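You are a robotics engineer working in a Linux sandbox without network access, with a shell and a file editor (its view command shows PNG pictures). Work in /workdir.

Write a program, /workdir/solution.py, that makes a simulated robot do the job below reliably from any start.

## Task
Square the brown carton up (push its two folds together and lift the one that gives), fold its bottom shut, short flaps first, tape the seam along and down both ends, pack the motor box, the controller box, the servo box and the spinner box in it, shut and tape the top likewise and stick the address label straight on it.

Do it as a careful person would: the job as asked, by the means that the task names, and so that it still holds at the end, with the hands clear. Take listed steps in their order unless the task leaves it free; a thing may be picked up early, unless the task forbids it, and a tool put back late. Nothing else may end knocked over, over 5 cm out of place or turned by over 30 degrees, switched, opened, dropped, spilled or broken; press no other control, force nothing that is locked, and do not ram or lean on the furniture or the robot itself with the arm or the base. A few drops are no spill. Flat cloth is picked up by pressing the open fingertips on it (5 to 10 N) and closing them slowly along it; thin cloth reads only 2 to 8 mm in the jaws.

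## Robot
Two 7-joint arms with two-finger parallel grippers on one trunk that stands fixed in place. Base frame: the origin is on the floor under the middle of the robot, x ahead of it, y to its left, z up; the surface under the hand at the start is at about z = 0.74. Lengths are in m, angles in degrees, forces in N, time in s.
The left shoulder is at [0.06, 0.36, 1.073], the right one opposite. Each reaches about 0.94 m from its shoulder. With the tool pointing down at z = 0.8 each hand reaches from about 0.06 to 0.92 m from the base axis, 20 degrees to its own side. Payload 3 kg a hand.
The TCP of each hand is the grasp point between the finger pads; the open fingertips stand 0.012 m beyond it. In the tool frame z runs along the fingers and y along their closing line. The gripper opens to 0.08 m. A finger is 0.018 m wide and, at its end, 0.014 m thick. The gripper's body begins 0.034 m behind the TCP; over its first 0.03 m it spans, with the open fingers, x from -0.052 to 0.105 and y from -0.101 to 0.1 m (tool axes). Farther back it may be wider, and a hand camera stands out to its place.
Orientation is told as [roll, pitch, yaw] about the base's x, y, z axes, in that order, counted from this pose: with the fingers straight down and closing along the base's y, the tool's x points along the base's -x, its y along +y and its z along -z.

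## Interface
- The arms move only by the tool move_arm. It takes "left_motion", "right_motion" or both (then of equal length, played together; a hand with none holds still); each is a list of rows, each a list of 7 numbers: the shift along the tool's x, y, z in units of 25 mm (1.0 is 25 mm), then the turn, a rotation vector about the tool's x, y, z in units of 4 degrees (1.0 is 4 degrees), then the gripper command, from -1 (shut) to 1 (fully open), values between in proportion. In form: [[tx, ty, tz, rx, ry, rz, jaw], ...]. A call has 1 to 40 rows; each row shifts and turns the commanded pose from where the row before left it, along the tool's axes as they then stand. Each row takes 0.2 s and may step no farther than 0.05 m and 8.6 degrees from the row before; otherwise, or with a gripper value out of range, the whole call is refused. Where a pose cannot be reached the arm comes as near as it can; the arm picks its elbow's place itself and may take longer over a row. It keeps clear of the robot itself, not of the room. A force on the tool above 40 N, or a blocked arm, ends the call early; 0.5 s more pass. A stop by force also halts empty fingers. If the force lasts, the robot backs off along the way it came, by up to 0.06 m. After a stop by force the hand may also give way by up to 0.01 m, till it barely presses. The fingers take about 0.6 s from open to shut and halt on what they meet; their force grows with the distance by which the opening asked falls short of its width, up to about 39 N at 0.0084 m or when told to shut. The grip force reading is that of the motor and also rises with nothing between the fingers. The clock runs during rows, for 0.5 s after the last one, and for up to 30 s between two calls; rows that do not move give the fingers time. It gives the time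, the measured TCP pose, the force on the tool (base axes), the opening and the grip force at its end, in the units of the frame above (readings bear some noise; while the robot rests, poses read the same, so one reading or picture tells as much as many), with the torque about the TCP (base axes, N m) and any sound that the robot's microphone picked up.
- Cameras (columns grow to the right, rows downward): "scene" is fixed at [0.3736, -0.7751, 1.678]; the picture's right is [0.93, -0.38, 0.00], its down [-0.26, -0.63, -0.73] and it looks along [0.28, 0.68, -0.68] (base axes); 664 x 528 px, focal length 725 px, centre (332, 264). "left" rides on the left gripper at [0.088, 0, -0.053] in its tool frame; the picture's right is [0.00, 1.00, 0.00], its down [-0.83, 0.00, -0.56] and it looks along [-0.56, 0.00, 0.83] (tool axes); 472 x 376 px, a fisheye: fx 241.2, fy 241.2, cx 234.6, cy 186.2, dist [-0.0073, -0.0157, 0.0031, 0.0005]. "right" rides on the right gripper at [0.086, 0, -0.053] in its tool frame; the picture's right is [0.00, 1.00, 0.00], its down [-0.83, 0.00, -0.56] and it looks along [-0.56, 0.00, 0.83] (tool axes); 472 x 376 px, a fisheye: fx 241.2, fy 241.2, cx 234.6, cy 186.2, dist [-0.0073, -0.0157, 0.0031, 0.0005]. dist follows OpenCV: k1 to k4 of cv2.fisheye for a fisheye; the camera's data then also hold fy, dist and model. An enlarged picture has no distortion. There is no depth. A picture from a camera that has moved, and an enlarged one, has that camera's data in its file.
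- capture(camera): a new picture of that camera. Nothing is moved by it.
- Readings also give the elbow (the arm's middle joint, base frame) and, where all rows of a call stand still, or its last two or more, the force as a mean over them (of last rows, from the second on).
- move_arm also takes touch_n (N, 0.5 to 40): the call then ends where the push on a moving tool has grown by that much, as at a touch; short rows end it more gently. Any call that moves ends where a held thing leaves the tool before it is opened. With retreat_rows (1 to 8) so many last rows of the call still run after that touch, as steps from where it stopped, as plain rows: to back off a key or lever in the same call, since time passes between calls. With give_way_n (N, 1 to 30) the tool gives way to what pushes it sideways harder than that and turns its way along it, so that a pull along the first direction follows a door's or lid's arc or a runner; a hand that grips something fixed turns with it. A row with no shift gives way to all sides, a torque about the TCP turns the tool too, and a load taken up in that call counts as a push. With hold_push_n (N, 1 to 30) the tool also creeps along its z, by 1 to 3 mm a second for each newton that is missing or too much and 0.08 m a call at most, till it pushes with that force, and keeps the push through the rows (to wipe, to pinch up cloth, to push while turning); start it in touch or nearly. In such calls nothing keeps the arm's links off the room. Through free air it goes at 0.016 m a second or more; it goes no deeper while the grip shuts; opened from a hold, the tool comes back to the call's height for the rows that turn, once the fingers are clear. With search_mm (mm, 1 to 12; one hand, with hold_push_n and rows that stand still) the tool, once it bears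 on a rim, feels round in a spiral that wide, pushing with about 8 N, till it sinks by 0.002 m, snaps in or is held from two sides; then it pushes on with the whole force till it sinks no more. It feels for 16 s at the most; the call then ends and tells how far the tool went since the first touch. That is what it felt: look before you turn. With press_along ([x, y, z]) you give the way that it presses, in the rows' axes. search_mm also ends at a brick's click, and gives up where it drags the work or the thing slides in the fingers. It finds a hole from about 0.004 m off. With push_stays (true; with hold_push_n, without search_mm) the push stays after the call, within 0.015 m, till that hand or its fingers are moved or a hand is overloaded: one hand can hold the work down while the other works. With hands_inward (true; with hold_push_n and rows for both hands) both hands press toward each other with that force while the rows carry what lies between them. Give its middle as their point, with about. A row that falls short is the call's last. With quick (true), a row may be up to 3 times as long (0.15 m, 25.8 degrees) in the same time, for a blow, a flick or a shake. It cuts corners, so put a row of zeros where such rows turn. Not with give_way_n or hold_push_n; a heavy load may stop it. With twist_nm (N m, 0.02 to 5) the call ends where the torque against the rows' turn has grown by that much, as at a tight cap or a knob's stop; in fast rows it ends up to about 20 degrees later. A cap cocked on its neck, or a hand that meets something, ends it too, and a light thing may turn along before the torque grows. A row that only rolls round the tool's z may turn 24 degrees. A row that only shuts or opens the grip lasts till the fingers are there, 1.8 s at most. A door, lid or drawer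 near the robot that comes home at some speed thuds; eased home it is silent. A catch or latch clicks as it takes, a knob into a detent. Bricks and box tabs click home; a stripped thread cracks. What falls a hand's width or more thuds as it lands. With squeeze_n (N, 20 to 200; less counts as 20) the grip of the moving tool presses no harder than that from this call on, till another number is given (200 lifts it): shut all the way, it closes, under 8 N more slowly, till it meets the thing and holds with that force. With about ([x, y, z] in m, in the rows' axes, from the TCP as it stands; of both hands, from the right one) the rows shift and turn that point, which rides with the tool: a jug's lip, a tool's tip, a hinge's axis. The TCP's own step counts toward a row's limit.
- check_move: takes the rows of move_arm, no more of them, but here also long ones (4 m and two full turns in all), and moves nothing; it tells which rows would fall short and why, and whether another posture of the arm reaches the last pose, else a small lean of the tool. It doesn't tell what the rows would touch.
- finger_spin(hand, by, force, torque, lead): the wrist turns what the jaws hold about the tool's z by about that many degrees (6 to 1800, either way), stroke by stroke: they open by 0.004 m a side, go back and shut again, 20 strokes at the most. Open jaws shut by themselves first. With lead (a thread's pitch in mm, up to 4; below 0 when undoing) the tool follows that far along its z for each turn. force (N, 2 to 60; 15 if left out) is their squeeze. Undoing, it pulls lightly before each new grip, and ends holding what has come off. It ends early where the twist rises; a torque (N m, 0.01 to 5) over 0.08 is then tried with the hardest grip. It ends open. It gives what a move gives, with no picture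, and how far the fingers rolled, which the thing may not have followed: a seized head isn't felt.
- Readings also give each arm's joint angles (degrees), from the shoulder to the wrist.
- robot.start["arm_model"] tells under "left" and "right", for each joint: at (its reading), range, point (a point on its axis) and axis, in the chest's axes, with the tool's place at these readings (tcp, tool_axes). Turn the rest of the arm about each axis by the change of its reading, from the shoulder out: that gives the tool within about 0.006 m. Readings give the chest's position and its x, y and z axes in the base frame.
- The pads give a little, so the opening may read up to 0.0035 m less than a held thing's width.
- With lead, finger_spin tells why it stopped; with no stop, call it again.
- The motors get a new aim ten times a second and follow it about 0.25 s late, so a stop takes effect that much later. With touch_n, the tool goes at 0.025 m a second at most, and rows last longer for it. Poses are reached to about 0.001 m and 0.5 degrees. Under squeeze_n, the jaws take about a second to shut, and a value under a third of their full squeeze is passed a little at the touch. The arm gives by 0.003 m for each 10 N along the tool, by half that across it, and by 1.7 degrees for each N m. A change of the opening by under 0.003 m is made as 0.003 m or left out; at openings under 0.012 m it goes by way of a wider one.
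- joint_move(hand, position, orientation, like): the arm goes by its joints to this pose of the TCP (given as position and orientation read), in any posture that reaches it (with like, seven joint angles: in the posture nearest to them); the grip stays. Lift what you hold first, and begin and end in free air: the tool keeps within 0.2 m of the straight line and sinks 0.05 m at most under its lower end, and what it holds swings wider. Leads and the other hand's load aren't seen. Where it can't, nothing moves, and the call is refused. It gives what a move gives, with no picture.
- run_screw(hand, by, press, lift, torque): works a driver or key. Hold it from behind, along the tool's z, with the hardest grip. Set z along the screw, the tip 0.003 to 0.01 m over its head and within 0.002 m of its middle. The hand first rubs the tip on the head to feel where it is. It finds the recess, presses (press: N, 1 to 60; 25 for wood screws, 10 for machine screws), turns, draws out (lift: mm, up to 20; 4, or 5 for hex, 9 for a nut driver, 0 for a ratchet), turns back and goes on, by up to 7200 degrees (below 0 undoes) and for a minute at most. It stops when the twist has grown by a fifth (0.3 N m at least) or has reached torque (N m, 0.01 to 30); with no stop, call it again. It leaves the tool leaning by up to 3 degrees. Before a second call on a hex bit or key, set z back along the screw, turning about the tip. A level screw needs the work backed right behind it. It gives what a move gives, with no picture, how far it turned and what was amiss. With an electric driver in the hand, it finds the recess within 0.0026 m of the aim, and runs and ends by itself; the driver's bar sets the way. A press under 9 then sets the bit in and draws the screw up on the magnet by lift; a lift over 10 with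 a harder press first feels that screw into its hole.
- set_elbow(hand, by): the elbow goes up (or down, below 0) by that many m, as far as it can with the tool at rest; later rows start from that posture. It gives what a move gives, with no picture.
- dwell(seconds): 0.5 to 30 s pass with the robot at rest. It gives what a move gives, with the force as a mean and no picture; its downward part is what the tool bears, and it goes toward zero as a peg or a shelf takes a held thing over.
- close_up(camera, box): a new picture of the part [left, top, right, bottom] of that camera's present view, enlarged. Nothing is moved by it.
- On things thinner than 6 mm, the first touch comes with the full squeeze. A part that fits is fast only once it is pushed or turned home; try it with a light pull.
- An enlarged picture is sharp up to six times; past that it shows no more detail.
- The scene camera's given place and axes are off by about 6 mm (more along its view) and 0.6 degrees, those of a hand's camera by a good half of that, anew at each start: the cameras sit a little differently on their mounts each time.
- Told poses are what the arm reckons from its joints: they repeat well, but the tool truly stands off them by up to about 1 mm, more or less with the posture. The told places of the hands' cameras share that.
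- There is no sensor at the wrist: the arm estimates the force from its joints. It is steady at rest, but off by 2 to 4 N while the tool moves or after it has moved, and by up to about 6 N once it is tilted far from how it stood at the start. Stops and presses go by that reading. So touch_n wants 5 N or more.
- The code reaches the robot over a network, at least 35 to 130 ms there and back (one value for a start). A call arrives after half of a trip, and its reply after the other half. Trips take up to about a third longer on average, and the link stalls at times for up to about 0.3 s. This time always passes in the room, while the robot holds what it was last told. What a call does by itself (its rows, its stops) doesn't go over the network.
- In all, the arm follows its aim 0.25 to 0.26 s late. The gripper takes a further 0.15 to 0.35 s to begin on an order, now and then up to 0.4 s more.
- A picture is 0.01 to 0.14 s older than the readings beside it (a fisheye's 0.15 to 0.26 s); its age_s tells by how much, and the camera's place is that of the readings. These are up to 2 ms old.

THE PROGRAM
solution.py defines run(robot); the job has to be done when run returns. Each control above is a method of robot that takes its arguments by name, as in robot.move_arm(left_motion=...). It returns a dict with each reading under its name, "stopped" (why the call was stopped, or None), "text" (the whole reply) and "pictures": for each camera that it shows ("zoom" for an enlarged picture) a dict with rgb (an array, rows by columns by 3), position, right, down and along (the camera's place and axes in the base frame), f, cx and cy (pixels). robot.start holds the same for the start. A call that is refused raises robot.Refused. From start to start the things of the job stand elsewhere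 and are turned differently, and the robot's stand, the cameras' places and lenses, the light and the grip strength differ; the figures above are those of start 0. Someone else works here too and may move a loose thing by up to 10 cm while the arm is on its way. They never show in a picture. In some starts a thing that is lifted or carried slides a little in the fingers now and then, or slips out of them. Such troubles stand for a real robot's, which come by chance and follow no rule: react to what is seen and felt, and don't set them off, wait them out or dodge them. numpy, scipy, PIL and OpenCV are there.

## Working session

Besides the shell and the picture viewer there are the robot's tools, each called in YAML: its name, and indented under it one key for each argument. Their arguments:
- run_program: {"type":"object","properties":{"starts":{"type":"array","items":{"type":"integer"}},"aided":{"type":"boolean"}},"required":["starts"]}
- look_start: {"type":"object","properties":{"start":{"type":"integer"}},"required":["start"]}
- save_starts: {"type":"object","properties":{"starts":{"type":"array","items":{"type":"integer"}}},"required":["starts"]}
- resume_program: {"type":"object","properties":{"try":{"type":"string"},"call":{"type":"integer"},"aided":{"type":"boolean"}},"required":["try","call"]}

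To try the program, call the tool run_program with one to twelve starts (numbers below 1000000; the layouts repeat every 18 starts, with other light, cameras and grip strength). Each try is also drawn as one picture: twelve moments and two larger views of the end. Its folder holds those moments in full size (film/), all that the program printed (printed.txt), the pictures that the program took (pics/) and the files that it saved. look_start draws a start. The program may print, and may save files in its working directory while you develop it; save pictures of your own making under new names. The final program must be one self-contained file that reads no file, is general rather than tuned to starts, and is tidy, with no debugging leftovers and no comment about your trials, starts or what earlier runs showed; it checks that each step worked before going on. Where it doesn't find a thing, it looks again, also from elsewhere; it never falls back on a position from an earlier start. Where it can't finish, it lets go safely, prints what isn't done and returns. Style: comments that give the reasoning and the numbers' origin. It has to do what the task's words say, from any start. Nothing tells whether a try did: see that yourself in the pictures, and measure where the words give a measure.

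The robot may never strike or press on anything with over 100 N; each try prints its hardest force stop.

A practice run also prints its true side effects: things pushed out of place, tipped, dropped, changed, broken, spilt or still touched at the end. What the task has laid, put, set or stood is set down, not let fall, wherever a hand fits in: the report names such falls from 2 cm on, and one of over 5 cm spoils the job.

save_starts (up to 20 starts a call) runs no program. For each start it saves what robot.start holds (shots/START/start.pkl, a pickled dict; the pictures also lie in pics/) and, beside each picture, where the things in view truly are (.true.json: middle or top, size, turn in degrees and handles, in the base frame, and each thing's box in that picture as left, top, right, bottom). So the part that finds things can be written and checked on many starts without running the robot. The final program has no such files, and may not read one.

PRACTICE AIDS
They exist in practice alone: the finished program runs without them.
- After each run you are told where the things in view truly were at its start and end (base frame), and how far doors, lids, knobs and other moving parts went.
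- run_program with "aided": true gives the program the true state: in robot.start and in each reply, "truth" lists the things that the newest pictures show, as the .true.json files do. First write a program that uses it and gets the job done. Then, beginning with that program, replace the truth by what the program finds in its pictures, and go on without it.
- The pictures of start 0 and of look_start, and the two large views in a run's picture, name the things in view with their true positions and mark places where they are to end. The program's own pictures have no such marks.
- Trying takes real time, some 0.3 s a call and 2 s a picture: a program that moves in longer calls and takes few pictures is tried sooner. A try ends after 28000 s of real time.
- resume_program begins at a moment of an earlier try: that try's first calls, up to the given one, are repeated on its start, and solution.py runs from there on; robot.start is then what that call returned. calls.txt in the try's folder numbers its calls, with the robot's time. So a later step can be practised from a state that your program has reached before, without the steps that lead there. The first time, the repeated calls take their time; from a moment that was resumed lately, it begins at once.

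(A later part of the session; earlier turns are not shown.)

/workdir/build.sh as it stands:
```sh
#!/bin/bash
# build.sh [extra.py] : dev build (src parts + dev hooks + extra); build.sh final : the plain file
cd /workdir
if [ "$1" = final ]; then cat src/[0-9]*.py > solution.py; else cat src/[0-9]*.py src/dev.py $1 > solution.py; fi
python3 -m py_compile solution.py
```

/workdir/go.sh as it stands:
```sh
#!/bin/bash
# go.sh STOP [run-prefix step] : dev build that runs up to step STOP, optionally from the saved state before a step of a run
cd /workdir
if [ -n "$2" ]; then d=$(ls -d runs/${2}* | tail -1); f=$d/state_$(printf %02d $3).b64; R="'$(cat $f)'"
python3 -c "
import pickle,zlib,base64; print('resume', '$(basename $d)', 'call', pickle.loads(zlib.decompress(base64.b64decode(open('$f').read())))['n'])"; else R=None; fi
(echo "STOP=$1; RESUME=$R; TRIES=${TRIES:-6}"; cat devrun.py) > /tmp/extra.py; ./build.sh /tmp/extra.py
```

```bash
cd /workdir && cat src/6_job.py
```

```text
# ======================================================================================
# The job
# ======================================================================================

# Where the flat carton can be squared and stood up, and where it can then be taped: there the
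# right arm reaches past the far end, and still has room at the near end. The first is the best.
SQUARING_SITES = [vec(*site) for site in product(
    (0.44, 0.42, 0.46, 0.48, 0.5), (-0.15, -0.13, -0.17, -0.11, -0.19, -0.09, -0.21, -0.07, -0.05, -0.03),
    (-90, -84, -96))]
TAPING_SITES = [vec(x, y, yaw) for x in (0.61, 0.6, 0.62, 0.59) for y, yaw in (
    (0.0, -2), (-0.01, -3), (0.01, -1), (-0.02, -5), (0.02, 0), (-0.03, -6), (0.03, 1), (-0.04, -8))]
ATTEMPTS = 6
ROOM = 0.012   # kept between a working hand and other things
# Nothing is slid over the table's near edge toward the robot's base.
NEAR_EDGE = upright_block(-0.33, 0, 0, (1, 2, 0.2))


# A thing in a hand: its name, its width between the jaws, and where it is to be put back: its
# place there and the hand's pose.
Held = namedtuple('Held', 'name width place grip')


def footprint(half_x, half_y, heights):
    """Points (as spheres of radius 0) that fill a rectangle, at each of the heights."""
    xs, ys = (np.linspace(-half, half, int(2 * half / 0.03) + 2) for half in (half_x, half_y))
    return vec(*product(xs, ys, heights, [0]))


STANDING_OUTLINE = footprint(OUTER_LONG, OUTER_WIDE, [TABLE + 0.01, TABLE + 0.07])


def spheres_at(place, spheres):
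    return carried(spheres, Pose(vec(*place[:2], 0), turn(Z, place[2])))


def circling(way):
    """The poses after the first of a way over the table, with small circles added where it turns.

    Two fingertips can turn a thing only while it slides, by about 25 degrees per circle of 8 mm."""
    poses = [pose for a, b in zip(way, way[1:]) for pose in between(a, b, steps_between(a, b, 0.04, 2.5))]
    turned = np.cumsum([np.linalg.norm(turn_between(a.R, b.R)) for a, b in zip(way[:1] + poses, poses)])
    if turned[-1] < 2:
        return poses
    # One circle per 18 degrees leaves a margin; the first and last half circles are spirals.
    phases = turned / turned[-1] * 360 * np.ceil(turned[-1] / 18)
    circled = []
    for a, b, first, last in zip(way[:1] + poses, poses, [0, *phases], phases):
        count = int((last - first) / 60) + 1
        for pose, phase in zip(between(a, b, count), np.linspace(first, last, count + 1)[1:]):
            radius = 0.008 * min(1, phase / 180, (phases[-1] - phase) / 180)
            circled.append(shifted(pose, radius * vec(cos(phase), sin(phase), 0)))
    return circled


def both(stroke, *arguments):
    return {hand: stroke(hand, *arguments) for hand in SIDE}


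def opened_on(site):
    """The carton as it lies after being squared at a site: it springs back by a few degrees."""
    return Carton(vec(*placed(middle_of_opened(5), site)[:2], site[2]), None, 5, (0, 0), (0, 0))


def middle_of_opened(shear):
    """Where the lying carton's middle is, about the middle that it had when flat."""
    return (HINGE - OUTER_LONG + OUTER_WIDE * sin(shear) - 0.002) * X


def roll_strokes(roll, carton):
    """Both hands' strokes for a roll, part by part. A lying carton is held by its short walls."""
    place = carton.place + vec(0, 0, 90 if carton.rim is None else 0)
    parts = zip(*[roll_stroke(hand, roll) for hand in SIDE])
    return [{hand: at(place, poses) for hand, poses in zip(SIDE, part)} for part in parts]


def joined(parts):
    return {hand: [pose for part in parts for pose in part[hand]] for hand in SIDE}


class Job:
    """The steps of the job. Each begins by looking, so that it can be tried again."""

    def __init__(self, robot):
        self.arms = Arms(robot)
        self.eyes = Eyes(self.arms)
        self.carton = None                 # the opened carton as last measured
        self.meant = None                  # and as the present step is to leave it
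        self.reserved = np.empty((0, 4))   # spheres that the work at the chosen sites sweeps
        self.site = None                   # where the carton is taped and packed,
        self.planned = []                  # and its blocks there
        self.held = {}                     # hand -> what it holds
        self.gun_home = None               # where the gun belongs, as long as it is not there
        self.label_side = None             # which way round the hand holds the label, if it does
        self.label = None                  # the label's place on the carton, once it is there
        self.tried = 0                     # how often the present step has failed

    # ---- looking round ----

    def survey(self):
        arms, eyes = self.arms, self.eyes
        pictures = eyes.sweep()
        eyes.find_wall(pictures[2])
        eyes.find_leaflet(pictures[1:])
        for name in ('flat', 'gun', 'label', *BOXES):
            match, place = eyes.spot(name, pictures)
            if match > 0.5:
                eyes.enter(name, place)
        eyes.forget('unseen high')
        for hand, names in (('right', ['gun']), ('left', ['label', *BOXES])):
            arms.park(OTHER[hand])
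            eyes.calibrate(hand, eyes.locate('flat', hand))
            for name in names:
                eyes.locate(name, hand)
        eyes.forget('unseen')

    # ---- making room ----

    def boxes_in_way(self, spheres):
        return [name for name in BOXES
                if clearance([self.arms.room[name]], spheres[:, :3], spheres[:, 3]) < ROOM]

    def choose_site(self, sites, needs, workable):
        """Reserve the roomiest of the sites that the arms can work at.

        needs holds the spheres that the work sweeps, about the origin. Only boxes may lie there."""
        def gap(site):
            return self.arms.gap(spheres_at(site, needs), ('table', 'carton', *BOXES))

        def worth(site):
            return (min(gap(site), 2 * ROOM) - ROOM / 2 * len(self.boxes_in_way(spheres_at(site, needs)))
                    - 0.03 * np.linalg.norm((site - sites[0]) * vec(2, 1, 0.004)))
        for site in sorted(sites, key=worth, reverse=True)[:40]:
            # Where nothing roomier will do, the 25 mm by which spheres and blocks overstate are used up.
            if gap(site) > -0.025 and workable(site) > 0.25:
                self.reserved = spheres_at(site, needs)
                return site
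        raise Trouble('there is no room to work on the carton')

    def plan_slide(self, spheres, start, goals, name):
        """The shortest of some random ways over the table to any goal: a list of places, or None."""
        blocks = self.arms.blocks(('table', name)) + [NEAR_EDGE]
        random, ways = self.arms.random, []
        for attempt in range(600):
            goal = goals[random.integers(len(goals))].copy()
            goal[2] = start[2] + wrap(goal[2] - start[2])
            stops = start + (goal - start) * np.sort(random.uniform(0, 1, (2, 3)), 0)
            stops[:, :2] += random.normal(0, min(attempt * 0.002, 0.07), (2, 2))
            corners = [start, *(stops if attempt else []), goal]
            way = np.vstack([np.linspace(a, b, int(np.abs((b - a) / (0.015, 0.015, 4)).max()) + 2)[1:]
                             for a, b in zip(corners, corners[1:])])
            centres = np.array([placed(spheres[:, :3], place) for place in [start, *way]])
            gaps = clearance(blocks, centres, spheres[:, 3])
            travel = np.r_[0, np.linalg.norm(np.diff(centres, axis=0), axis=-1).mean(1).cumsum()]
            # Near a tight start or goal it is enough to draw away steadily.
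            needed = np.minimum(gaps[0] + 0.1 * travel, max(gaps[-1], 0) + 0.1 * (travel[-1] - travel))
            if (gaps > needed.clip(max=ROOM) - 0.002).all():
                ways.append((travel[-1], way))
            if len(ways) == 12 or (ways and len(goals) == 1 and attempt == 0):
                break
        return min(ways, key=lambda found: found[0])[1] if ways else None

    def reach_for_slide(self, name, outline, start, goals, grips):
        """Bring the handiest of the grips (hand, pose on the thing) over it, ready to slide it."""
        arms, options = self.arms, []
        for hand, grip in grips:
            stroke = at(start, [backed(grip, 0.09), grip])
            if arms.gap(arms.swept(hand, between(*stroke, 4)), ('table', name)) < ROOM / 2:
                continue
            way = self.plan_slide(np.vstack([outline, arms.swept(hand, [grip])]), start, goals, name)
            if way is not None:
                stroke += [at(place, [grip])[0] for place in way]
                options.append((arms.choose(hand, stroke, [name], alone=True)[0], hand, stroke, way[-1]))
                if options[-1][0] > 0.6 - 0.04 * len(options):
                    break
        if not options:
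            raise Trouble(f'there is no free way to slide the {name}')
        _, hand, stroke, goal = max(options, key=lambda option: option[0])
        if arms.choose(hand, stroke, [name])[0] < 0.5:
            arms.park(OTHER[hand])
        arms.begin(hand, stroke, [name])
        return hand, stroke, goal

    def drag(self, hand, stroke, force, step):
        """Press the fingertips on a thing and take it along."""
        arms = self.arms
        arms.go(hand, backed(stroke[1], 0.02))
        arms.go(hand, raised(stroke[1], 0.003), step=0.006)
        arms.press(hand, -Z, force, 0.02)
        depth = arms.aim[hand].p[2] - stroke[1].p[2]
        arms.go(hand, *[raised(pose, depth) for pose in circling(stroke[1:])], step=step)
        arms.go(hand, backed(stroke[-1], 0.09))

    def picks(self, name, place, ignore=()):
        """The ways to pick a box up as its slot requires: (gap to other things, stroke) for each."""
        slot, (width, length, height) = SLOTS[name], self.eyes.sizes[name]
        grip = box_pose(slot, TABLE, height, min((length if slot.lengthwise else width) + 0.02, OPEN))
        others = self.arms.blocks(('table', name, *ignore)) + self.planned
        picks = []
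        for quarter in range(4):
            if width == length or quarter % 2 == slot.lengthwise:
                stroke = at(place + vec(0, 0, 90 * quarter), [raised(grip, 0.08), grip, raised(grip, 0.15)])
                spheres = self.arms.swept('left', between(*stroke[1:], 5) + stroke[1:2])
                picks.append((clearance(others, spheres[:, :3], spheres[:, 3]), stroke))
        return picks

    def best_pick(self, name, place, ignore=()):
        """The handiest of those strokes, or None if the arm can make none of them."""
        merit, stroke = max(((min(self.arms.choose('left', stroke, [name], alone=True)[0], gap / ROOM), stroke)
                             for gap, stroke in self.picks(name, place, ignore)), key=lambda option: option[0])
        return stroke if merit > 0.2 else None

    def move_aside(self, name):
        """Slide a box to a spot on the left hand's side that is free and where it can be picked up."""
        arms, eyes = self.arms, self.eyes
        start = eyes.locate(name, 'left')
        width, length, height = eyes.sizes[name]
        outline = footprint(width / 2, length / 2, [TABLE + height / 2])

        def worth(spot):
            spheres = spheres_at(spot, outline)
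            to_work = sphere_gap(spheres[:, :3], spheres[:, 3], self.reserved[:, :3], self.reserved[:, 3])
            room = min(arms.gap(spheres, ('table', name)) - 0.015, to_work,
                       max(gap for gap, _ in self.picks(name, spot)) + 0.02)
            return min(room, 0.035) - 0.05 * np.linalg.norm(spot - start)
        spots = [vec(x, y, start[2]) for x, y in product(np.arange(0.37, 0.78, 0.025),
                                                         np.arange(0.12, 0.46, 0.025))]
        spots = sorted(spots, key=worth, reverse=True)[:6]
        # Pressed in the middle of its top, a box would tip rather than slide.
        behind = 0.012 * turn(Z, -start[2]) @ unit((start - spots[0]) * vec(1, 1, 0))
        top = (TABLE + height) * Z
        # Spread along the box the fingers also keep it from turning; shut, they fit in any way round.
        grips = [fingertips(top + behind * X, turn(Z, yaw) @ DOWN, length - 0.028) for yaw in (0, 180)]
        grips += [fingertips(top + behind + HALF_FINGER * sin(lean) * Z,
                             turn(Z, yaw - start[2]) @ turn(Y, -lean) @ DOWN, 0.014)
                  for lean in (0, 20, 35) for yaw in (-90, 90, 0, -45, 45, -135, 135)]
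        hand, stroke, goal = self.reach_for_slide(name, outline, start, spots,
                                                  [('left', grip) for grip in grips])
        if not eyes.unmoved(hand, cuboid(arms.room[name]), BOXES[name].colour, 0.005):
            raise Trouble(f'the {name} has been moved')
        self.drag(hand, stroke, 6, 0.005)
        eyes.enter(name, goal)
        eyes.locate(name, hand)

    # ---- squaring the carton up ----

    def bring_flat(self):
        """Slide the flat carton to where both hands can work on it. Returns its place there."""
        arms, eyes = self.arms, self.eyes
        place = eyes.locate('flat', 'right')
        outline = footprint(*FLAT_HALF, [TABLE + 0.006])
        rolling = joined(roll_strokes(STAND_UP, opened_on(vec(0, 0, 0))))
        needs = np.vstack([outline, arms.swept('left', [stop_pose(STOP_LEAN, -0.01), stop_pose(32, -0.01)]),
                           arms.swept('right', [fold_pose(2, -0.015), fold_pose(20, 0)]),
                           *[arms.swept(hand, rolling[hand][::3]) for hand in SIDE]])
        site = self.choose_site(SQUARING_SITES, needs, lambda site: arms.choose_both(
            joined(roll_strokes(STAND_UP, opened_on(site))), ('carton', *BOXES))[0])
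        for name in self.boxes_in_way(self.reserved):
            self.move_aside(name)
        grips = [(hand, fingertips((TABLE + 0.0115) * Z, turn(Z, yaw) @ DOWN, OPEN))
                 for hand in ('right', 'left') for yaw in (90, -90)]
        for _ in range(6):
            if np.linalg.norm(place[:2] - site[:2]) < 0.01 and abs(wrap(place[2] - site[2])) < 3:
                return place
            hand, stroke, goal = self.reach_for_slide('carton', outline, place, [site], grips)
            if eyes.unmoved(hand, placed(FLAT, place), 'card', 0.008):
                self.drag(hand, stroke, 9, 0.02)
                eyes.enter('flat', goal)
            place = eyes.locate('flat', hand)
        raise Trouble('the flat carton does not follow the hand')

    def square_up(self):
        # An attempt that was cut short may have opened it after all.
        if not (self.meant and self.lies_open()):
            self.raise_fold(self.bring_flat(), FLAT_ANGLE)
            if not self.lies_open():
                raise Trouble('the carton has not stayed open')

    def lies_open(self):
        with suppress(Trouble):
            if self.look_at_carton().shear < 65:
                return True
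        self.carton = self.meant = None
        return False
< truncated lines 284-548 >
...                        turn(Z, wrap(goal[2] - place[2] + 180) / 2 + way_on) @ up[0].R, 0.0)
            stroke = [raised(up[0], 0.1)._replace(jaw=0.05), *up, halfway, *down]
            options.append((arms.choose('right', stroke, ['gun'])[0], stroke))
        stroke = max(options, key=lambda option: option[0])[1]
        arms.begin('right', stroke, ['gun'])
        arms.go('right', stroke[1]._replace(jaw=0.05), step=0.01)
        arms.jaws('right', 0, squeeze_n=20)
        arms.go('right', stroke[2], step=0.012)
        arms.go('right', stroke[3], step=0.005)
        arms.go('right', *stroke[4:], step=0.008, swing=4)
        arms.jaws('right', 0.05)
        arms.go('right', backed(arms.aim['right'], 0.1), step=0.02)
        self.eyes.gun = 'lying'
        self.eyes.enter('gun', goal)

    def take_gun(self):
        arms, eyes = self.arms, self.eyes
        place = eyes.locate('gun', 'right')
        if eyes.gun != 'lying':
            {'standing': self.lay_gun_down, 'flipped': self.flip_gun}[eyes.gun](place)
            place = eyes.locate('gun', 'right')
            if eyes.gun != 'lying':
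                raise Trouble('the gun does not lie right way up')
        stroke = at(place, [raised(GUN_GRIP, 0.1), GUN_GRIP, raised(GUN_GRIP, 0.22)])
        # The glance sees the handle end on, which tells its place along itself to 5 mm only.
        self.grip('right', 'gun', stroke, placed(GUN_RED[:6], place), 'red',
                  width=2 * GUN_PARTS['handle'].half[1], squeeze=200, tolerance=0.009)
        if self.gun_home is None:
            self.gun_home = place
        self.held['right'] = self.held['right']._replace(place=self.gun_home,
                                                         grip=at(self.gun_home, [GUN_GRIP])[0])
        arms.load['right'] = GUN_SPHERES
        self.lift('right', stroke[2])

    def tape(self):
        if not self.tried or min(self.carton.long) < 80 or self.eyes.untaped(self.carton):
            self.lay_strip()
            if bare := self.eyes.untaped(self.look_at_carton()):
                raise Trouble('there is no tape on ' + ' and '.join(bare))
        self.carton = self.carton._replace(long=(90, 90))

    def tidy_gun(self):
        """If the gun slipped on its way back and lies well off its place, put it there."""
        if self.gun_home is not None:
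            off = self.eyes.locate('gun', 'right') - self.gun_home
            if self.eyes.gun != 'lying' or np.linalg.norm(off[:2]) > 0.03 or abs(wrap(off[2])) > 15:
                self.take_gun()
                self.put_back('right')

    def lay_strip(self):
        """One strip: up the far wall, along the seam toward the robot, down the near wall."""
        arms, eyes = self.arms, self.eyes
        self.take_gun()
        carton = self.carton
        ahead = turn(Z, carton.place[2]) @ X
        first = gun_stroke(carton, GUN_READY + GUN_FAR_END + GUN_FAR_EDGE + GUN_TOP[:2])
        second = gun_stroke(carton, GUN_TOP[1:] + GUN_NEAR_EDGE + GUN_CUT + GUN_AWAY)
        holding = ([hold_both_flaps(carton, 0.12)] + [hold_both_flaps(carton, 0)] * (len(first) - 1)
                   + [hold_left_flap(carton, 0)] * len(second))
        arms.begin_both({'left': holding, 'right': first + second}, ['carton'])
        arms.go('left', hold_both_flaps(carton, 0.06))
        arms.go('left', hold_both_flaps(carton, 0.021), hold_both_flaps(carton, 0.01), step=0.006)
        arms.wait(0.5)
        arms.go('left', hold_both_flaps(carton, -0.005), step=0.005)
        self.meant = carton._replace(long=(90, 90))
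        eyes.enter_carton(self.meant)

        def lead(way, slid=0.0, **options):
            arms.go('right', *gun_stroke(carton, way, slid), **options)

        def beyond(way, slid=0.0):
            """How far the hand stands from where the end of a way would put it."""
            return arms.aim['right'].p - gun_stroke(carton, way, slid)[-1].p
        lead(GUN_READY, step=0.02)
        lead(GUN_FAR_END, step=0.006)
        lead(GUN_FAR_EDGE, step=0.005)
        # The readings drift by a few N on the way, so the top gets three times the push needed.
        free = arms.force('right')
        arms.press('right', -Z, 12, 0.03)
        slid = beyond(GUN_TOP[:1])[2]
        print('slid', slid, free)
        lead(GUN_TOP[1:2], slid, step=0.008)
        # The tape now holds the flaps, and the left hand gets out of the gun's way.
        arms.go('left', hold_both_flaps(carton, 0.04), hold_left_flap(carton, 0.05), hold_left_flap(carton, 0.015))
        arms.go('left', hold_left_flap(carton, 0), step=0.005)
        arms.press('left', -Z, 22, 0.02)
        arms.rub('right', (GUN_TOP[2][0] - GUN_TOP[1][0]) * ahead, 0.012, -Z, 12, free)
        lead(GUN_NEAR_EDGE, slid, step=0.02)
        # Much over 6 N would shove the carton, or turn the level gun in a weak grip.
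        free = arms.force('right')
        with suppress(Trouble):
            arms.press('right', ahead, 5, 0.016)
        arms.rub('right', -0.03 * Z, 0.004, ahead, 7, free)
        # The cut is made from where the roller has found the wall; 1 mm of that is the gun's give.
        wall = beyond([(NEAR_WALL, -0.043, 12)], slid) @ ahead - 0.001
        print('wall', wall, free)
        arms.nudge('right', -0.008 * ahead)
        arms.settle('right')
        for x, up, angle in GUN_CUT:
            lead([(x + wall, up, angle)], slid, step=0.01, swing=3)
            # Should the gun meet the carton before its blade meets the tape, that tears as it leaves.
            if 'snap' in arms.reading['text'] or (free - arms.force('right')) @ ahead > 5:
                break
        lead([(x + wall - 0.015, up, angle)], slid, step=0.005)
        lead(GUN_AWAY, slid, step=0.012)
        arms.go('left', hold_left_flap(carton, 0.1), step=0.02)
        arms.park('left')
        self.put_back('right')

    # ---- packing ----

    def take_box(self, name):
        arms, eyes = self.arms, self.eyes
        for _ in range(3):
            place = eyes.locate(name, 'left')
            if stroke := self.best_pick(name, place):
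                break
            self.move_aside(name)
        else:
            raise Trouble(f'the fingers have no room round the {name}')
        body = cuboid(arms.room[name])
        self.grip('left', name, stroke, body, BOXES[name].colour,
                  width=eyes.sizes[name][SLOTS[name].lengthwise], squeeze=25, tolerance=0.004)
        points = (body[:, ::6].reshape(-1, 3) - stroke[1].p) @ stroke[1].R
        arms.load['left'] = np.column_stack([points, np.full(len(points), 0.005)])
        self.lift('left', stroke[2])

    def pack(self, name):
        arms, eyes, carton, slot = self.arms, self.eyes, self.carton, SLOTS[name]
        arms.park('right')
        self.take_box(name)
        foot = CARTON_FLOOR + (eyes.sizes[slot.below][2] if slot.below else 0)
        final = shifted(box_pose(slot, foot, eyes.sizes[name][2], 0), slot.y * Y)
        # It passes the rim 15 mm nearer the middle, where nothing is in its way yet.
        outward = np.sign(slot.y) * Y
        stroke = at(carton.place, [shifted(final, (carton.rim + FLAP + 0.03 - foot) * Z - 0.015 * outward),
                                   shifted(final, (carton.rim - 0.01 - foot) * Z - 0.015 * outward),
                                   raised(final, carton.rim - 0.013 - foot), final])
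        arms.begin('left', stroke, ['carton'])
        self.check_hold('left')
        eyes.glance('left')
        arms.go('left', stroke[1], step=0.015)
        arms.go('left', stroke[2], step=0.005)
        # If it catches on the other stack, it has to keep closer to its wall.
        for closer in (0, 0.003, 0.006, 0.009):
            if closer:
                arms.nudge('left', 0.004 * Z)
                arms.nudge('left', 0.003 * turn(Z, carton.place[2]) @ outward)
            if self.lower('left', at(carton.place, [shifted(final, closer * outward)])[0]) < 0.012:
                break
        else:
            raise Trouble(f'the {name} does not go down to its place')
        arms.jaws('left', min(self.held['left'].width + 0.016, OPEN))
        self.released('left')
        arms.go('left', stroke[0]._replace(jaw=None), step=0.02)
        eyes.glance('left')

    # ---- the label ----

    def peel_label(self):
        arms, eyes = self.arms, self.eyes
        arms.park('right')
        place = eyes.locate('label', 'left')
        options = []
        for side in (1, -1):
            approach, peel = (at(place, part) for part in peel_stroke(side))
            gap = arms.gap(arms.swept('left', approach), ('label', 'feeder'))
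            merit = min(arms.choose('left', approach + peel, ['label'])[0], gap / ROOM,
                        arms.choose('left', sum(stick_stroke(self.carton, side), []), ['carton'])[0])
            options.append((merit, side, approach, peel))
        _, side, approach, peel = max(options, key=lambda option: option[0])
        arms.begin('left', approach + peel, ['label'])
        arms.go('left', *approach[1:3], step=0.02)
        arms.go('left', approach[3], step=0.005)
        # From here on the label counts as in the hand: its glue keeps it there whatever happens.
        self.label_side = side
        arms.go('left', peel[0]._replace(jaw=0.012), step=0.003)
        arms.jaws('left', 0, squeeze_n=20)
        arms.go('left', peel[1], step=0.003)
        arms.go('left', *peel[2:], step=0.006)

    def stick_label(self):
        arms, eyes = self.arms, self.eyes
        if not self.label_side:
            self.peel_label()
        elif self.label_is_on():
            return
        # If it has come away from the carton again, it clings to the lower finger.
        arms.jaws('left', 0)
        down, free = stick_stroke(self.carton, self.label_side)
        arms.load['left'] = vec([0, 0, 0.035, 0.035], [0, 0, 0.065, 0.035])
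        eyes.forget('label')
        arms.begin('left', down + free, ['carton'])
        arms.go('left', down[1], step=0.02)
        slid = eyes.label_in_hand(self.carton, self.label_side)
        if slid is not None:
            down, free = stick_stroke(self.carton, self.label_side, slid)
        elif self.tried:
            self.label_side, arms.load['left'] = None, np.empty((0, 4))
            raise Trouble('the label is not in the fingers')
        arms.go('left', *down[2:4], step=0.01)
        arms.go('left', *down[4:], step=0.005)
        arms.load['left'] = np.empty((0, 4))
        arms.go('left', free[0])
        arms.wait(1)
        arms.go('left', free[1], step=0.004)
        arms.go('left', free[2], step=0.01)
        arms.park('right')
        if not self.label_is_on():
            raise Trouble('the label is not on the carton')

    def label_is_on(self):
        self.label = self.eyes.label_on(self.carton, vec(0, LABEL_ASIDE, 0))
        return self.label is not None

    def press_label(self):
        """Press each third of the label home, and see that it lies straight."""
        arms, carton = self.arms, self.carton
        if self.tried and not self.label_is_on():
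            raise Trouble('the label is not on the carton')
        spots = at(carton.place, at(self.label, [fingertips(vec(x, 0, top_of(carton)), DOWN, 0.02)
                                                 for x in (0.03, 0, -0.03)]))
        arms.begin('left', [raised(spots[0], 0.06)] + spots, ['carton'])
        for spot in spots:
            arms.go('left', raised(spot, 0.015))
            arms.go('left', raised(spot, 0.003), step=0.006)
            arms.press('left', -Z, 9, 0.015)
            arms.nudge('left', 0.02 * Z, step=0.01)
        arms.nudge('left', 0.06 * Z)
        if not self.label_is_on():
            raise Trouble('the label has come off')
        if abs(self.label[2]) > 5:
            print(f'The label lies askew by {abs(self.label[2]):.0f} degrees.')

    def hands_clear(self):
        for hand in SIDE:
            self.arms.park(hand)

    def steps(self):
        """The job in its order, as (what it is called, how it is done)."""
        return [('look round', self.survey),
                ('square the carton up', self.square_up),
                ('stand it up', self.stand_up),
                ("fold the bottom's short flaps", self.fold_short_flaps),
                ('turn it to the gun', self.bring_to_taping_site),
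                ("fold the bottom's long flaps", self.fold_long_flaps),
                ('tape the bottom', self.tape),
                ('turn it over', self.turn_over),
                ('spread the top flaps', self.spread_long_flaps),
                *[(f'pack the {name}', lambda name=name: self.pack(name)) for name in SLOTS],
                ('look at the packed carton', self.look_at_carton),
                ("fold the top's short flaps", self.fold_short_flaps),
                ("fold the top's long flaps", self.fold_long_flaps),
                ('tape the top', self.tape),
                ('put the gun in its place', self.tidy_gun),
                ('stick the label on', self.stick_label),
                ('press the label down', self.press_label),
                ('take the hands clear', self.hands_clear)]

    # ---- when a step goes wrong ----

    def back_off(self):
        """Lift both hands out of whatever they were at, and put back a box or the gun."""
        arms = self.arms
        # The right hand first: tape may have to tear, while the left still holds the carton.
        for hand in ('right', 'left'):
            with suppress(Trouble):
                if hand in self.held:
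                    self.check_hold(hand)
            # 0.98 m is a hand's length above the carton's open flaps; 0.1 m of free tape tears.
            rise = max(0.98 - arms.aim[hand].p[2], 0.13 if hand == 'right' and hand in self.held else 0)
            if rise > 0:
                with suppress(Trouble):
                    arms.nudge(hand, rise * Z, step=0.012)
        for hand in list(self.held):
            self.put_back(hand)

    def attempt(self, step):
        """Do a step. After any trouble, back off, see how the carton stands and begin it anew."""
        for self.tried in range(ATTEMPTS):
            try:
                if self.tried:
                    self.back_off()
                    if self.carton:
                        self.look_at_carton()
                return step()
            except Trouble as trouble:
                print(f'Trouble: {trouble}.')
        raise Trouble(f'{ATTEMPTS} attempts have failed')

    def let_go(self):
        for action in (self.back_off, self.hands_clear):
            with suppress(Trouble):
                action()


def run(robot):
    job = Job(robot)
    steps = job.steps()
    for index, (what, step) in enumerate(steps):
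        try:
            job.attempt(step)
        except Trouble as trouble:
            print(f'Cannot {what}: {trouble}. Not done:', '; '.join(name for name, _ in steps[index:]))
            job.let_go()
            return
    print('The carton is packed, taped and labelled.')
```

```bash
cd /workdir && sed -n 284,548p src/6_job.py
```

```text
    def raise_fold(self, place, start):
        """Push the two folds together and lift the one that gives, from the angle start on."""
        arms = self.arms

        def hands(angle, push):
            # As the wall rises, the stop has to lean out of its way.
            return {'left': at(place, [stop_pose(np.clip(angle - 40, STOP_LEAN, 32), push)]),
                    'right': at(place, [fold_pose(angle, push, HOOKS[self.tried % len(HOOKS)])])}

        def squeeze():
            return (arms.force('right') - arms.force('left')) @ turn(Z, place[2]) @ X / 2
        near = hands(start, -0.012)
        over, close = ({hand: [raised(near[hand][0], height)] for hand in SIDE} for height in (0.11, 0.012))
        angles = [start] + [angle for angle in (30, 45, 60, 70, 83) if angle > start]
        arms.begin_both(joined([over, near, *[hands(angle, 0) for angle in angles]]), ['carton'])
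        if start == FLAT_ANGLE and not self.eyes.unmoved('right', placed(FLAT, place), 'card', 0.004):
            raise Trouble('the flat carton has been moved')
        self.meant = opened_on(place)
        arms.move(close)
        arms.move(near, step=0.004)
        light = 0.007   # the push that keeps the fingers on the folds once the walls have parted
        if start == FLAT_ANGLE:
            # The folds give at 12 to 25 N; the robot stops at 40 N. Each mm of push adds some 2.5 N.
            push = 0.01
            arms.move(hands(start, push), step=0.003)
            while squeeze() < 27 and push < 0.025:
                push += min((30 - squeeze()) / 2500, 0.005)
                arms.move(hands(start, push), step=0.003)
            # Easing off by 8 mm halves the squeeze, unless the carton is being lifted still flat.
            full, light = squeeze(), push - 0.008
            rising = [hands(angle, np.interp(angle, (6, 24), (push, light))) for angle in (5, 8, 15, 20, 26)]
            arms.move(joined(rising), step=0.01, swing=3)
            print('squeeze', squeeze(), full, push)
            if squeeze() > 0.68 * full:
                arms.move(joined([*rising[::-1], hands(start, push), near]), step=0.006)
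                self.meant = None
                raise Trouble('the folds do not give')
            angles = angles[1:]
        arms.move(joined([hands(angle, light) for angle in angles]), step=0.01, swing=3)
        stop, ready = arms.aim['left'], arms.aim['right']
        away = turn(Z, place[2]) @ -X

        def swung(angle):
            return shifted(ready, SHORT_WALL * ((cos(83) - cos(angle)) * away + (sin(angle) - sin(83)) * Z))
        # The stop gives way at half the pace till the walls lean past upright. From there on the
        # right hand's weight on the fold holds the carton, where before it would squeeze it away.
        arms.move({'right': [swung(95)], 'left': [shifted(stop, 0.017 * away + 0.002 * Z)]}, step=0.005)
        arms.go('left', shifted(stop, 0.03 * away + 0.03 * Z), shifted(stop, 0.05 * away + 0.08 * Z),
                *at(place, [raised(stop_pose(0, -0.15), 0.2)]), step=0.02)
        # The creases spring back by some 50 degrees, so they are bent that far past square.
        arms.go('right', *map(swung, (100, 110, 120, 131)), step=0.01)
        # They go no farther than 135 degrees, so the last few are taken by feel.
        with suppress(Trouble):
            arms.press('right', unit(swung(138).p - swung(131).p), 12, 0.018)
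        arms.wait(1)
        arms.go('right', *[raised(swung(angle), 0.004) for angle in (130, 120, 110, 100, 90)],
                shifted(swung(90), -0.03 * away + 0.07 * Z), step=0.012)

    def look_at_carton(self):
        """Measure the carton, be it as the present step means to leave it or as it was before."""
        self.carton = self.eyes.locate_carton(*filter(None, (self.meant, self.carton)))
        self.meant = None
        return self.carton

    def roll_over(self, roll, result):
        """Take the carton between both hands, roll it in the air and set it down again."""
        arms = self.arms
        parts = come, grip, swing, *rest = roll_strokes(roll, self.carton)
        arms.begin_both(joined(parts), ['carton'])
        self.meant = result
        arms.move(come, step=0.025)
        free = arms.force('left') - arms.force('right')
        try:
            arms.move(grip, step=0.003)
            outward = unit(arms.aim['left'].p - arms.aim['right'].p)
            if (arms.force('left') - arms.force('right') - free) @ outward / 2 < 3.5:
                raise Trouble('the carton is not firm between the hands')
            arms.move(swing, step=0.02, swing=6)
        except Trouble:
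            # Stopped halfway, the carton is taken back the way it came rather than let fall.
            done = np.argmin([np.linalg.norm(turn_between(arms.aim['left'].R, pose.R))
                              for pose in swing['left']])
            arms.move({hand: swing[hand][:done][::-1] + grip[hand] + come[hand][::-1] for hand in SIDE},
                      step=0.01, swing=6)
            raise
        for part, step in zip(rest, (0.01, 0.003, 0.02)):
            arms.move(part, step=step)
        self.look_at_carton()

    def stand_up(self):
        # Walls that lean much slip off the fingertips, so the carton is squared once more.
        if self.carton.rim is None and self.carton.shear > 12:
            place, shear = self.carton.place, self.carton.shear
            self.raise_fold(vec(*placed(-middle_of_opened(shear), place)[:2], place[2]), 90 - shear)
            self.look_at_carton()
        if self.carton.rim is None:
            self.roll_over(STAND_UP, self.carton._replace(rim=RIM_ON_FLAPS))
        if self.carton.rim is None:
            raise Trouble('the carton still lies on its side')

    def turn_over(self):
        # Either way up it has the same outline; the tape tells them apart.
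        def tape_is_up():
            return self.eyes.seam_shows(self.carton._replace(rim=RIM_ON_FLAPS))
        upright = {'rim': RIM_ON_BOTTOM, 'short': (0, 0), 'long': (0, 0)}
        if not self.tried or tape_is_up():
            self.roll_over(TURN_OVER, self.carton._replace(shear=-self.carton.shear, **upright))
            if tape_is_up():
                raise Trouble('the carton has not turned over')
        self.carton = self.carton._replace(**upright)
        self.eyes.enter_carton(self.carton)
        self.lead_to_site(0.015, 3)   # taping and turning may have shifted it

    def bring_to_taping_site(self):
        arms = self.arms
        upright = Carton(vec(0, 0, 0), RIM_ON_BOTTOM, 0, (0, 0), (SPREAD, SPREAD))
        rolling = joined(roll_strokes(TURN_OVER, upright))
        taping = gun_stroke(upright, GUN_READY + GUN_FAR_END + GUN_FAR_EDGE + GUN_NEAR_EDGE + GUN_CUT)
        needs = np.vstack([STANDING_OUTLINE, arms.swept('right', taping[::3]),
                           *[carried(GUN_SPHERES, pose) for pose in taping[:4]],
                           footprint(OUTER_LONG, OUTER_WIDE + FLAP, [TABLE + 0.01]),
                           *[arms.swept(hand, rolling[hand][::3] + rolling[hand][-3:]
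                                        + short_flap_stroke(hand, upright, SHORT_FLAP_IN)
                                        + spread_stroke(hand, upright, SPREAD_IN[-4:])
                                        + long_flap_stroke(hand, upright, FROM_BENEATH)) for hand in SIDE]])
        self.site = self.choose_site(TAPING_SITES, needs, lambda site: arms.choose(
            'right', at(site, taping), ('carton', *BOXES), alone=True)[0])
        # A box that the hand could not get at beside the carton is moved while there is still room.
        self.planned = carton_blocks(upright._replace(place=self.site))
        for name in BOXES:
            if (name in self.boxes_in_way(self.reserved)
                    or not self.best_pick(name, self.eyes.places[name], ('carton', *BOXES))):
                self.move_aside(name)
        self.lead_to_site(0.008, 2)

    def lead_to_site(self, distance, angle):
        """Pinch an upright long flap and lead the empty carton till it is this near to its site."""
        arms = self.arms
        for _ in range(4):
            carton = self.carton
            off = carton.place - self.site
            if np.linalg.norm(off[:2]) < distance and abs(wrap(off[2])) < angle:
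                return
            reach = FLAP - 0.015
            grip = Pose(vec(0, OUTER_WIDE - reach * sin(carton.long[0]), carton.rim + reach), DOWN, 0.05)
            hand, stroke, goal = self.reach_for_slide('carton', STANDING_OUTLINE, carton.place,
                                                      [self.site], [('left', grip)])
            arms.go(hand, stroke[1], step=0.02)
            arms.jaws(hand, 0)
            arms.go(hand, *[pose._replace(jaw=0) for pose in stroke[2:]])
            arms.jaws(hand, 0.05)
            arms.nudge(hand, 0.07 * Z)
            self.carton = carton._replace(place=goal)
            self.look_at_carton()
        raise Trouble('the carton does not follow the hand')

    # ---- flaps ----

    def work_flaps(self, stroke, way_in, way_out, hold, **result):
        """Both hands at once, so that their pushes cancel and the light carton stays put."""
        arms = self.arms
        arms.begin_both(both(stroke, self.carton, way_in + way_out), ['carton'])
        self.meant = self.carton._replace(**result)
        arms.move(both(stroke, self.carton, way_in[1:2]), step=0.025)
        arms.move(both(stroke, self.carton, way_in[2:]), step=0.008)
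        arms.wait(hold)
        arms.move(both(stroke, self.carton, way_out), step=0.015)
        return self.look_at_carton()

    def fold_short_flaps(self):
        carton = self.work_flaps(short_flap_stroke, SHORT_FLAP_IN, SHORT_FLAP_OUT, 3, shear=0, short=(98, 98))
        if min(carton.short) < 80:
            raise Trouble('the short flaps do not stay down')

    def fold_long_flaps(self):
        approach = FROM_BENEATH if min(self.carton.long) < -15 else FROM_BESIDE
        carton = self.work_flaps(long_flap_stroke, approach + LONG_FLAP_IN, LONG_FLAP_OUT, 15, long=(38, 38))
        if min(carton.long) < 28:
            raise Trouble('the long flaps do not stay leaning in')

    def spread_long_flaps(self):
        carton = self.work_flaps(spread_stroke, SPREAD_IN, SPREAD_OUT, 1, long=(SPREAD, SPREAD))
        if max(carton.long) > -55:
            raise Trouble('the long flaps do not stay spread')

    # ---- taking and putting back ----

    def grip(self, hand, name, stroke, faces, colour, width, squeeze, tolerance):
        """Grip a thing by a stroke (over it, on it, lifted), after a last glance at it."""
        arms = self.arms
        arms.begin(hand, stroke, [name])
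        arms.go(hand, raised(stroke[1], 0.04))
        if not self.eyes.unmoved(hand, faces, colour, tolerance):
            raise Trouble(f'the {name} has been moved')
        arms.go(hand, stroke[1], step=0.008)
        arms.jaws(hand, 0, squeeze_n=squeeze)
        if abs(arms.width(hand) - width) > 0.005:
            arms.jaws(hand, stroke[1].jaw)
            raise Trouble(f'the {name} is not between the fingers')
        self.held[hand] = Held(name, width, self.eyes.places[name], stroke[1])
        self.eyes.forget(name)
        self.eyes.glance(hand)

    def lift(self, hand, pose):
        self.arms.go(hand, pose._replace(jaw=0), step=0.02)
        self.check_hold(hand)

    def check_hold(self, hand):
        held = self.held[hand]
        if self.arms.width(hand) < held.width / 2:
            self.released(hand)
            # Till it is found again, it is taken to lie under the hand.
            pose = self.arms.aim[hand]
            below = held.place + vec(*(pose.p - held.grip.p)[:2], 0)
            self.eyes.enter(held.name, below)
            raise Trouble(f'the {held.name} has slipped out of the fingers')

    def released(self, hand):
        del self.held[hand]
        self.arms.load[hand] = np.empty((0, 4))

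    def lower(self, hand, pose):
        """Lower what a hand holds to a pose or till it bears on something. Returns the height left."""
        # At 10 mm a second, the 0.25 s that a stop takes add no more than about 10 N.
        self.arms.go(hand, raised(pose, -0.002)._replace(jaw=0), step=0.002, touch_n=6)
        self.check_hold(hand)
        return self.arms.aim[hand].p[2] - pose.p[2]

    def put_back(self, hand):
        arms, held = self.arms, self.held[hand]
        over, near = (raised(held.grip, height)._replace(jaw=0) for height in (0.15, 0.025))
        arms.begin(hand, [over, near, held.grip])
        arms.go(hand, near, step=0.025)
        self.lower(hand, held.grip)
        arms.jaws(hand, held.grip.jaw)
        self.released(hand)
        self.eyes.enter(held.name, held.place)
        if held.name == 'gun':
            self.gun_home = None
        arms.nudge(hand, 0.12 * Z)

    # ---- tape ----

    def lay_gun_down(self, place):
        arms = self.arms
        tipping = at(place, lay_down_stroke())
        arms.begin('right', [raised(tipping[0], 0.08), *tipping, backed(tipping[-1], 0.08)], ['gun'])
        arms.go('right', tipping[0], step=0.015)
        arms.jaws('right', 0, squeeze_n=20)
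        arms.go('right', *[pose._replace(jaw=0) for pose in tipping[1:]], swing=5)
        arms.jaws('right', OPEN)
        arms.go('right', backed(tipping[-1], 0.08), step=0.01)
        self.eyes.gun = 'lying'
        self.eyes.enter('gun', vec(*placed(vec(0.121, 0.085, 0), place)[:2], place[2]))

    def flip_gun(self, place):
        arms, options = self.arms, []
        # Its own place is known to be free; 8 cm nearer, the arm also reaches above the nose.
        goal = (place if self.gun_home is None else self.gun_home) - 0.08 * X
        for way_round, way_on in product((0, 180), repeat=2):
            up, down = map(at, (place, goal), flip_strokes(way_round))
            # The hand may take either way round to its new heading.
            halfway = Pose((up[-1].p + down[0].p) / 2,
                           turn(Z, wrap(goal[2] - place[2] + 180) / 2 + way_on) @ up[0].R, 0.0)
```

```bash
cd /workdir && cat src/dev.py sm.sh; ./go.sh 20; cp solution.py /tmp/full_dev.py
```

```text
# ---------------- development hooks (not part of the final file) ----------------
import pickle, base64, time as _time, traceback
np.set_printoptions(precision=4,suppress=True,linewidth=200)
_log=open('log.txt','w')
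def print(*a): _log.write(' '.join(str(x) for x in a)+'\n'); _log.flush()
class DEV: n=0; truth={}; known={}; verbose=False; old={}; shots=[]; tag=''; base=0
def _angtxt():
    d={''.join(w[0] for w in n[13:].replace('back','kack').split()[:2]):round(t['now']) for n,t in sorted(DEV.truth.items()) if 'now' in t}
    d.update({'C':f"{','.join(str(round(x*1000)) for x in t['centre'])},y{t['yaw']:.0f},t{t['tilt']}" for n,t in DEV.truth.items() if n=='brown carton'})
    old=DEV.old; DEV.old={**old,**d}
    return ' '.join(f'{k}={v}' for k,v in d.items() if old.get(k,0)!=v and k not in('kw','rw'))
DEV.was={}; DEV.inhand={}
def _moves(s):
    out=''
    for n,t in DEV.truth.items():
        if not('box' in n or n in('red tape gun','address label','label feeder')) or 'centre' not in t: continue
        c=vec(*t['centre']); k=n.split()[-1 if 'box' not in n else 0]
        h=next((h for h in SIDE if s.aim[h].jaw==0 and s.width(h)>0.01 and np.linalg.norm(s.pose(h).p-c)<(0.09 if k=='gun' else 0.05)),None)
        if h:
            P=s.pose(h); r=(c-P.p)@P.R*1000
            if k not in DEV.inhand or np.linalg.norm(r-DEV.inhand[k])>1.8: out+=f" {k}@{h[0]}({r[0]:.0f},{r[1]:.0f},{r[2]:.0f})"; DEV.inhand[k]=r
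            DEV.was[k]=None; continue
        DEV.inhand.pop(k,None); w=DEV.was.get(k,(c,t.get('yaw',0)))
        if w is None or np.linalg.norm(w[0]-c)>0.0025 or abs(wrap(w[1]-t.get('yaw',0)))>3:
            near=min(np.linalg.norm(s.pose(h).p-c) for h in SIDE)
            out+=f" {'JUMP ' if w is not None and near>0.09 and np.linalg.norm(w[0]-c)>0.012 else ''}{k}({c[0]*1000:.0f},{c[1]*1000:.0f},{c[2]*1000:.0f},y{t.get('yaw',0):.0f},t{t.get('tilt')})"; DEV.was[k]=(c,t.get('yaw',0))
        else: DEV.was[k]=w
    return out
_call=Arms.call
def _logged(s,control,**a):
    DEV.n+=1
    try: r=_call(s,control,**a)
    except Exception as e:
        print(f'[{DEV.n}] {control} REFUSED',str(e)[:300]); raise
    if 'truth' in r: DEV.truth={t['name']:t for t in r['truth']}; DEV.known.update(DEV.truth)
    if control in('capture','close_up'):
        for d in r['pictures'].values():
            h=a['camera']; d=dict(d); d['rgb']=cv2.imencode('.png',d['rgb'])[1]
            with open('shots.pkl','ab') as f: pickle.dump(dict(n=DEV.n,tag=DEV.tag,hand=h,data=d,pose=tuple(s.pose(h)) if h in SIDE else None,truth=dict(DEV.truth)),f)
        return r
    f=lambda v,d=0:','.join(f'{x:.{d}f}' for x in v)
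    hs=[h for h in SIDE if h+'_motion' in a or a.get('hand')==h]
    extra=[l[:200] for l in r['text'].split('\n') if not l.startswith(('time_s','left_','right_','chest','left joints allow','right joints allow','hardest press','stops so far','stopped in'))]
    t=f"[{DEV.n}]{control[0]}"+''.join(f" {h[0].upper()} {f(s.pose(h).p*1000)} F{f(s.force(h))} w{s.width(h)*1000:.0f}"+(f" q{f(s.joints(h))}" if control=='joint_move' or r['stopped'] else '') for h in hs)
    mv=_moves(s)
    print(('' if extra or r['stopped'] or 'JUMP' in mv else '  ')+t,('STOP '+r['stopped'][:200]) if r['stopped'] else '',*extra,'|',_angtxt()+mv)
    return r
Arms.call=_logged
def dev_start(robot):
    DEV.truth={t['name']:t for t in robot.start.get('truth',[])}; DEV.known.update(DEV.truth)
TRUE={'flat':'brown carton','gun':'red tape gun','label':'address label'}
def true_place(n):
    t=DEV.known.get(TRUE.get(n,n))
    if not t: return None
    y=t['yaw']+(90 if n=='label' else 0); c=vec(*t['centre'])+turn(Z,y)@{'flat':vec(0.075,0,0),'gun':vec(0.035,0.007,0)}.get(n,vec(0,0,0))
    return vec(c[0],c[1],y)
_spot=Eyes.spot
def _spot2(s,n,pics,*a):
    m,x=_spot(s,n,pics,*a); t=true_place(n)
    print(f'spot {n} {m:.2f}','' if x is None else x.round(3),'' if x is None or t is None else f"err {(x[0]-t[0])*1000:.1f},{(x[1]-t[1])*1000:.1f},{wrap(x[2]-t[2],90 if 'box' in n else 360):.1f}")
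    return m,x
Eyes.spot=_spot2

def _true_carton():
    k=DEV.known; g=lambda n:k.get('brown carton '+n,{}).get('now',np.nan)
    f,b=k.get('brown carton'),k.get('brown carton back wall')
    if not f or not b: return None
    return (vec(*f['centre'])+vec(*b['centre']))/2,f['yaw'],g('left wall'),[round(g(f'{w} {e} flap')) for e in('bottom','top') for w in('right','left','back','front') if not np.isnan(g(f'{w} {e} flap'))]
_measure=Eyes.measure
def _measure2(s,*a,**k):
    m,c=_measure(s,*a,**k); t=_true_carton()
    print(f'carton {m:.2f}',c.place.round(3),f'sh{c.shear:.0f}',np.round(c.short),np.round(c.long),'' if t is None else f"err {(c.place[0]-t[0][0])*1000:.1f},{(c.place[1]-t[0][1])*1000:.1f},{wrap(c.place[2]-t[1],180):.1f} true lw{t[2]:.0f} {t[3]}")
    return m,c
Eyes.measure=_measure2
_unm=Eyes.unmoved
def _unm2(s,*a):
    r=_unm(s,*a)
    if not r: print('MOVED?',a[0],a[2])
    return r
Eyes.unmoved=_unm2
_lab=Eyes.label_on
def _lab2(s,c,e):
    r=_lab(s,c,e); t=DEV.known.get('address label'); print('label_on',r,t and (t['centre'],t['yaw'],t.get('tilt')))
    return r
Eyes.label_on=_lab2
_unt=Eyes.untaped
def _unt2(s,c):
    r=_unt(s,c); print('untaped',r); return r
Eyes.untaped=_unt2
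#!/bin/bash
# sm.sh NNN : one-screen summary of all starts of a run
for d in $(ls -d runs/${1}* | sort -t t -k3 -n); do echo "## $d: $(grep '^== ' $d/log.txt | tail -1 | cut -c1-40) $(tail -1 $d/log.txt | cut -c1-60)"
awk '/^== /{s=$2} /Trouble|FAILED|MOVED|JUMP|REFUSED|leant|thud|askew/{print "  s" s ": " $0}' $d/log.txt | grep -v '^  s\(7\|9\|1[0-9]\): .*JUMP \(motor\|contr\|servo\|spinner\)([56][0-9][0-9],-\?[0-9]\?[0-9],' | sed 's/; the commanded pose[^|]*//; s/ q[-0-9,]* / /; s/stopped in row//' | cut -c1-${W:-150} | awk '!seen[$0]++' | head -${N:-6}; done
```

```bash
cd /workdir && ./go.sh 20 077_start12 18; ls runs/078_start12; tail -30 runs/078_start12/log.txt | cut -c1-160
```

```text
resume 077_start12 call 637
calls.txt
film
film.png
lab.pkl
log.txt
pics
printed.txt
shots.pkl
solution.py
  [647]j L 842,265,925 F1,-1,0 w80 q2,41,6,90,-15,22,-162  | 
  [648]d  | 
spot label 0.97 [ 0.895  0.255 16.228] err -0.1,0.5,0.2
  [650]j L 833,255,935 F2,-1,1 w80 q2,39,6,92,-36,22,-116  | 
  [651]j L 825,246,944 F1,-1,0 w80 q3,37,6,94,-56,22,-71  | 
  [652]j L 817,238,954 F2,1,-2 w80 q3,35,7,95,-78,23,-25  | 
  [653]j L 810,229,966 F1,1,-1 w80 q3,33,8,97,-98,24,21  | 
  [654]m L 810,230,964 F1,0,-1 w48  | 
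  [655]d  | 
  [657]m L 838,239,826 F2,-2,-1 w29  | 
  [658]d  | 
  [660]m L 858,244,827 F3,-1,-1 w29  | 
  [661]m L 858,244,835 F4,0,-1 w13  |  label(898,255,823,y-74,t30)
  [662]m L 858,244,835 F4,0,-1 w1  |  label(901,256,824,y-74,t2)
  [663]m L 852,242,845 F3,-0,-1 w0  |  label(897,254,828,y-74,t15)
  [664]m L 800,227,934 F3,0,-0 w0  |  label(837,237,902,y-74,t42)
  [665]d  | 
  [667]j L 587,36,1000 F2,1,-2 w0 q10,9,21,126,-71,22,0  |  label(618,34,960,y-92,t54)
  [668]m L 587,36,1001 F2,1,-3 w0  | 
  [669]m L 587,36,926 F1,-1,-0 w0  |  label(617,34,884,y-92,t55)
L Pose(p=array([0.5874, 0.0363, 0.9255]), R=array([[ 0.0454,  0.7686,  0.6381],
       [ 0.999 , -0.0349, -0.029 ],
       [-0.    ,  0.6388, -0.7694]]), jaw=0.0003)
T the right camera cannot be brought to look at [0.61 0.03 0.89]
T the right camera cannot be brought to look at [0.61 0.03 0.89]
  [670]j R 574,-271,1131 F-2,-1,-0 w50 q11,-2,-7,111,16,79,39  | 
  [671]j R 677,-179,1112 F-0,1,-1 w50 q23,25,-19,79,33,93,74  | 
  [672]j R 694,-32,1044 F-0,0,-2 w50 q32,53,-30,47,50,107,109  | 
  [673]d  | 
T the right camera cannot be brought to look at [0.61 0.03 0.89]
```

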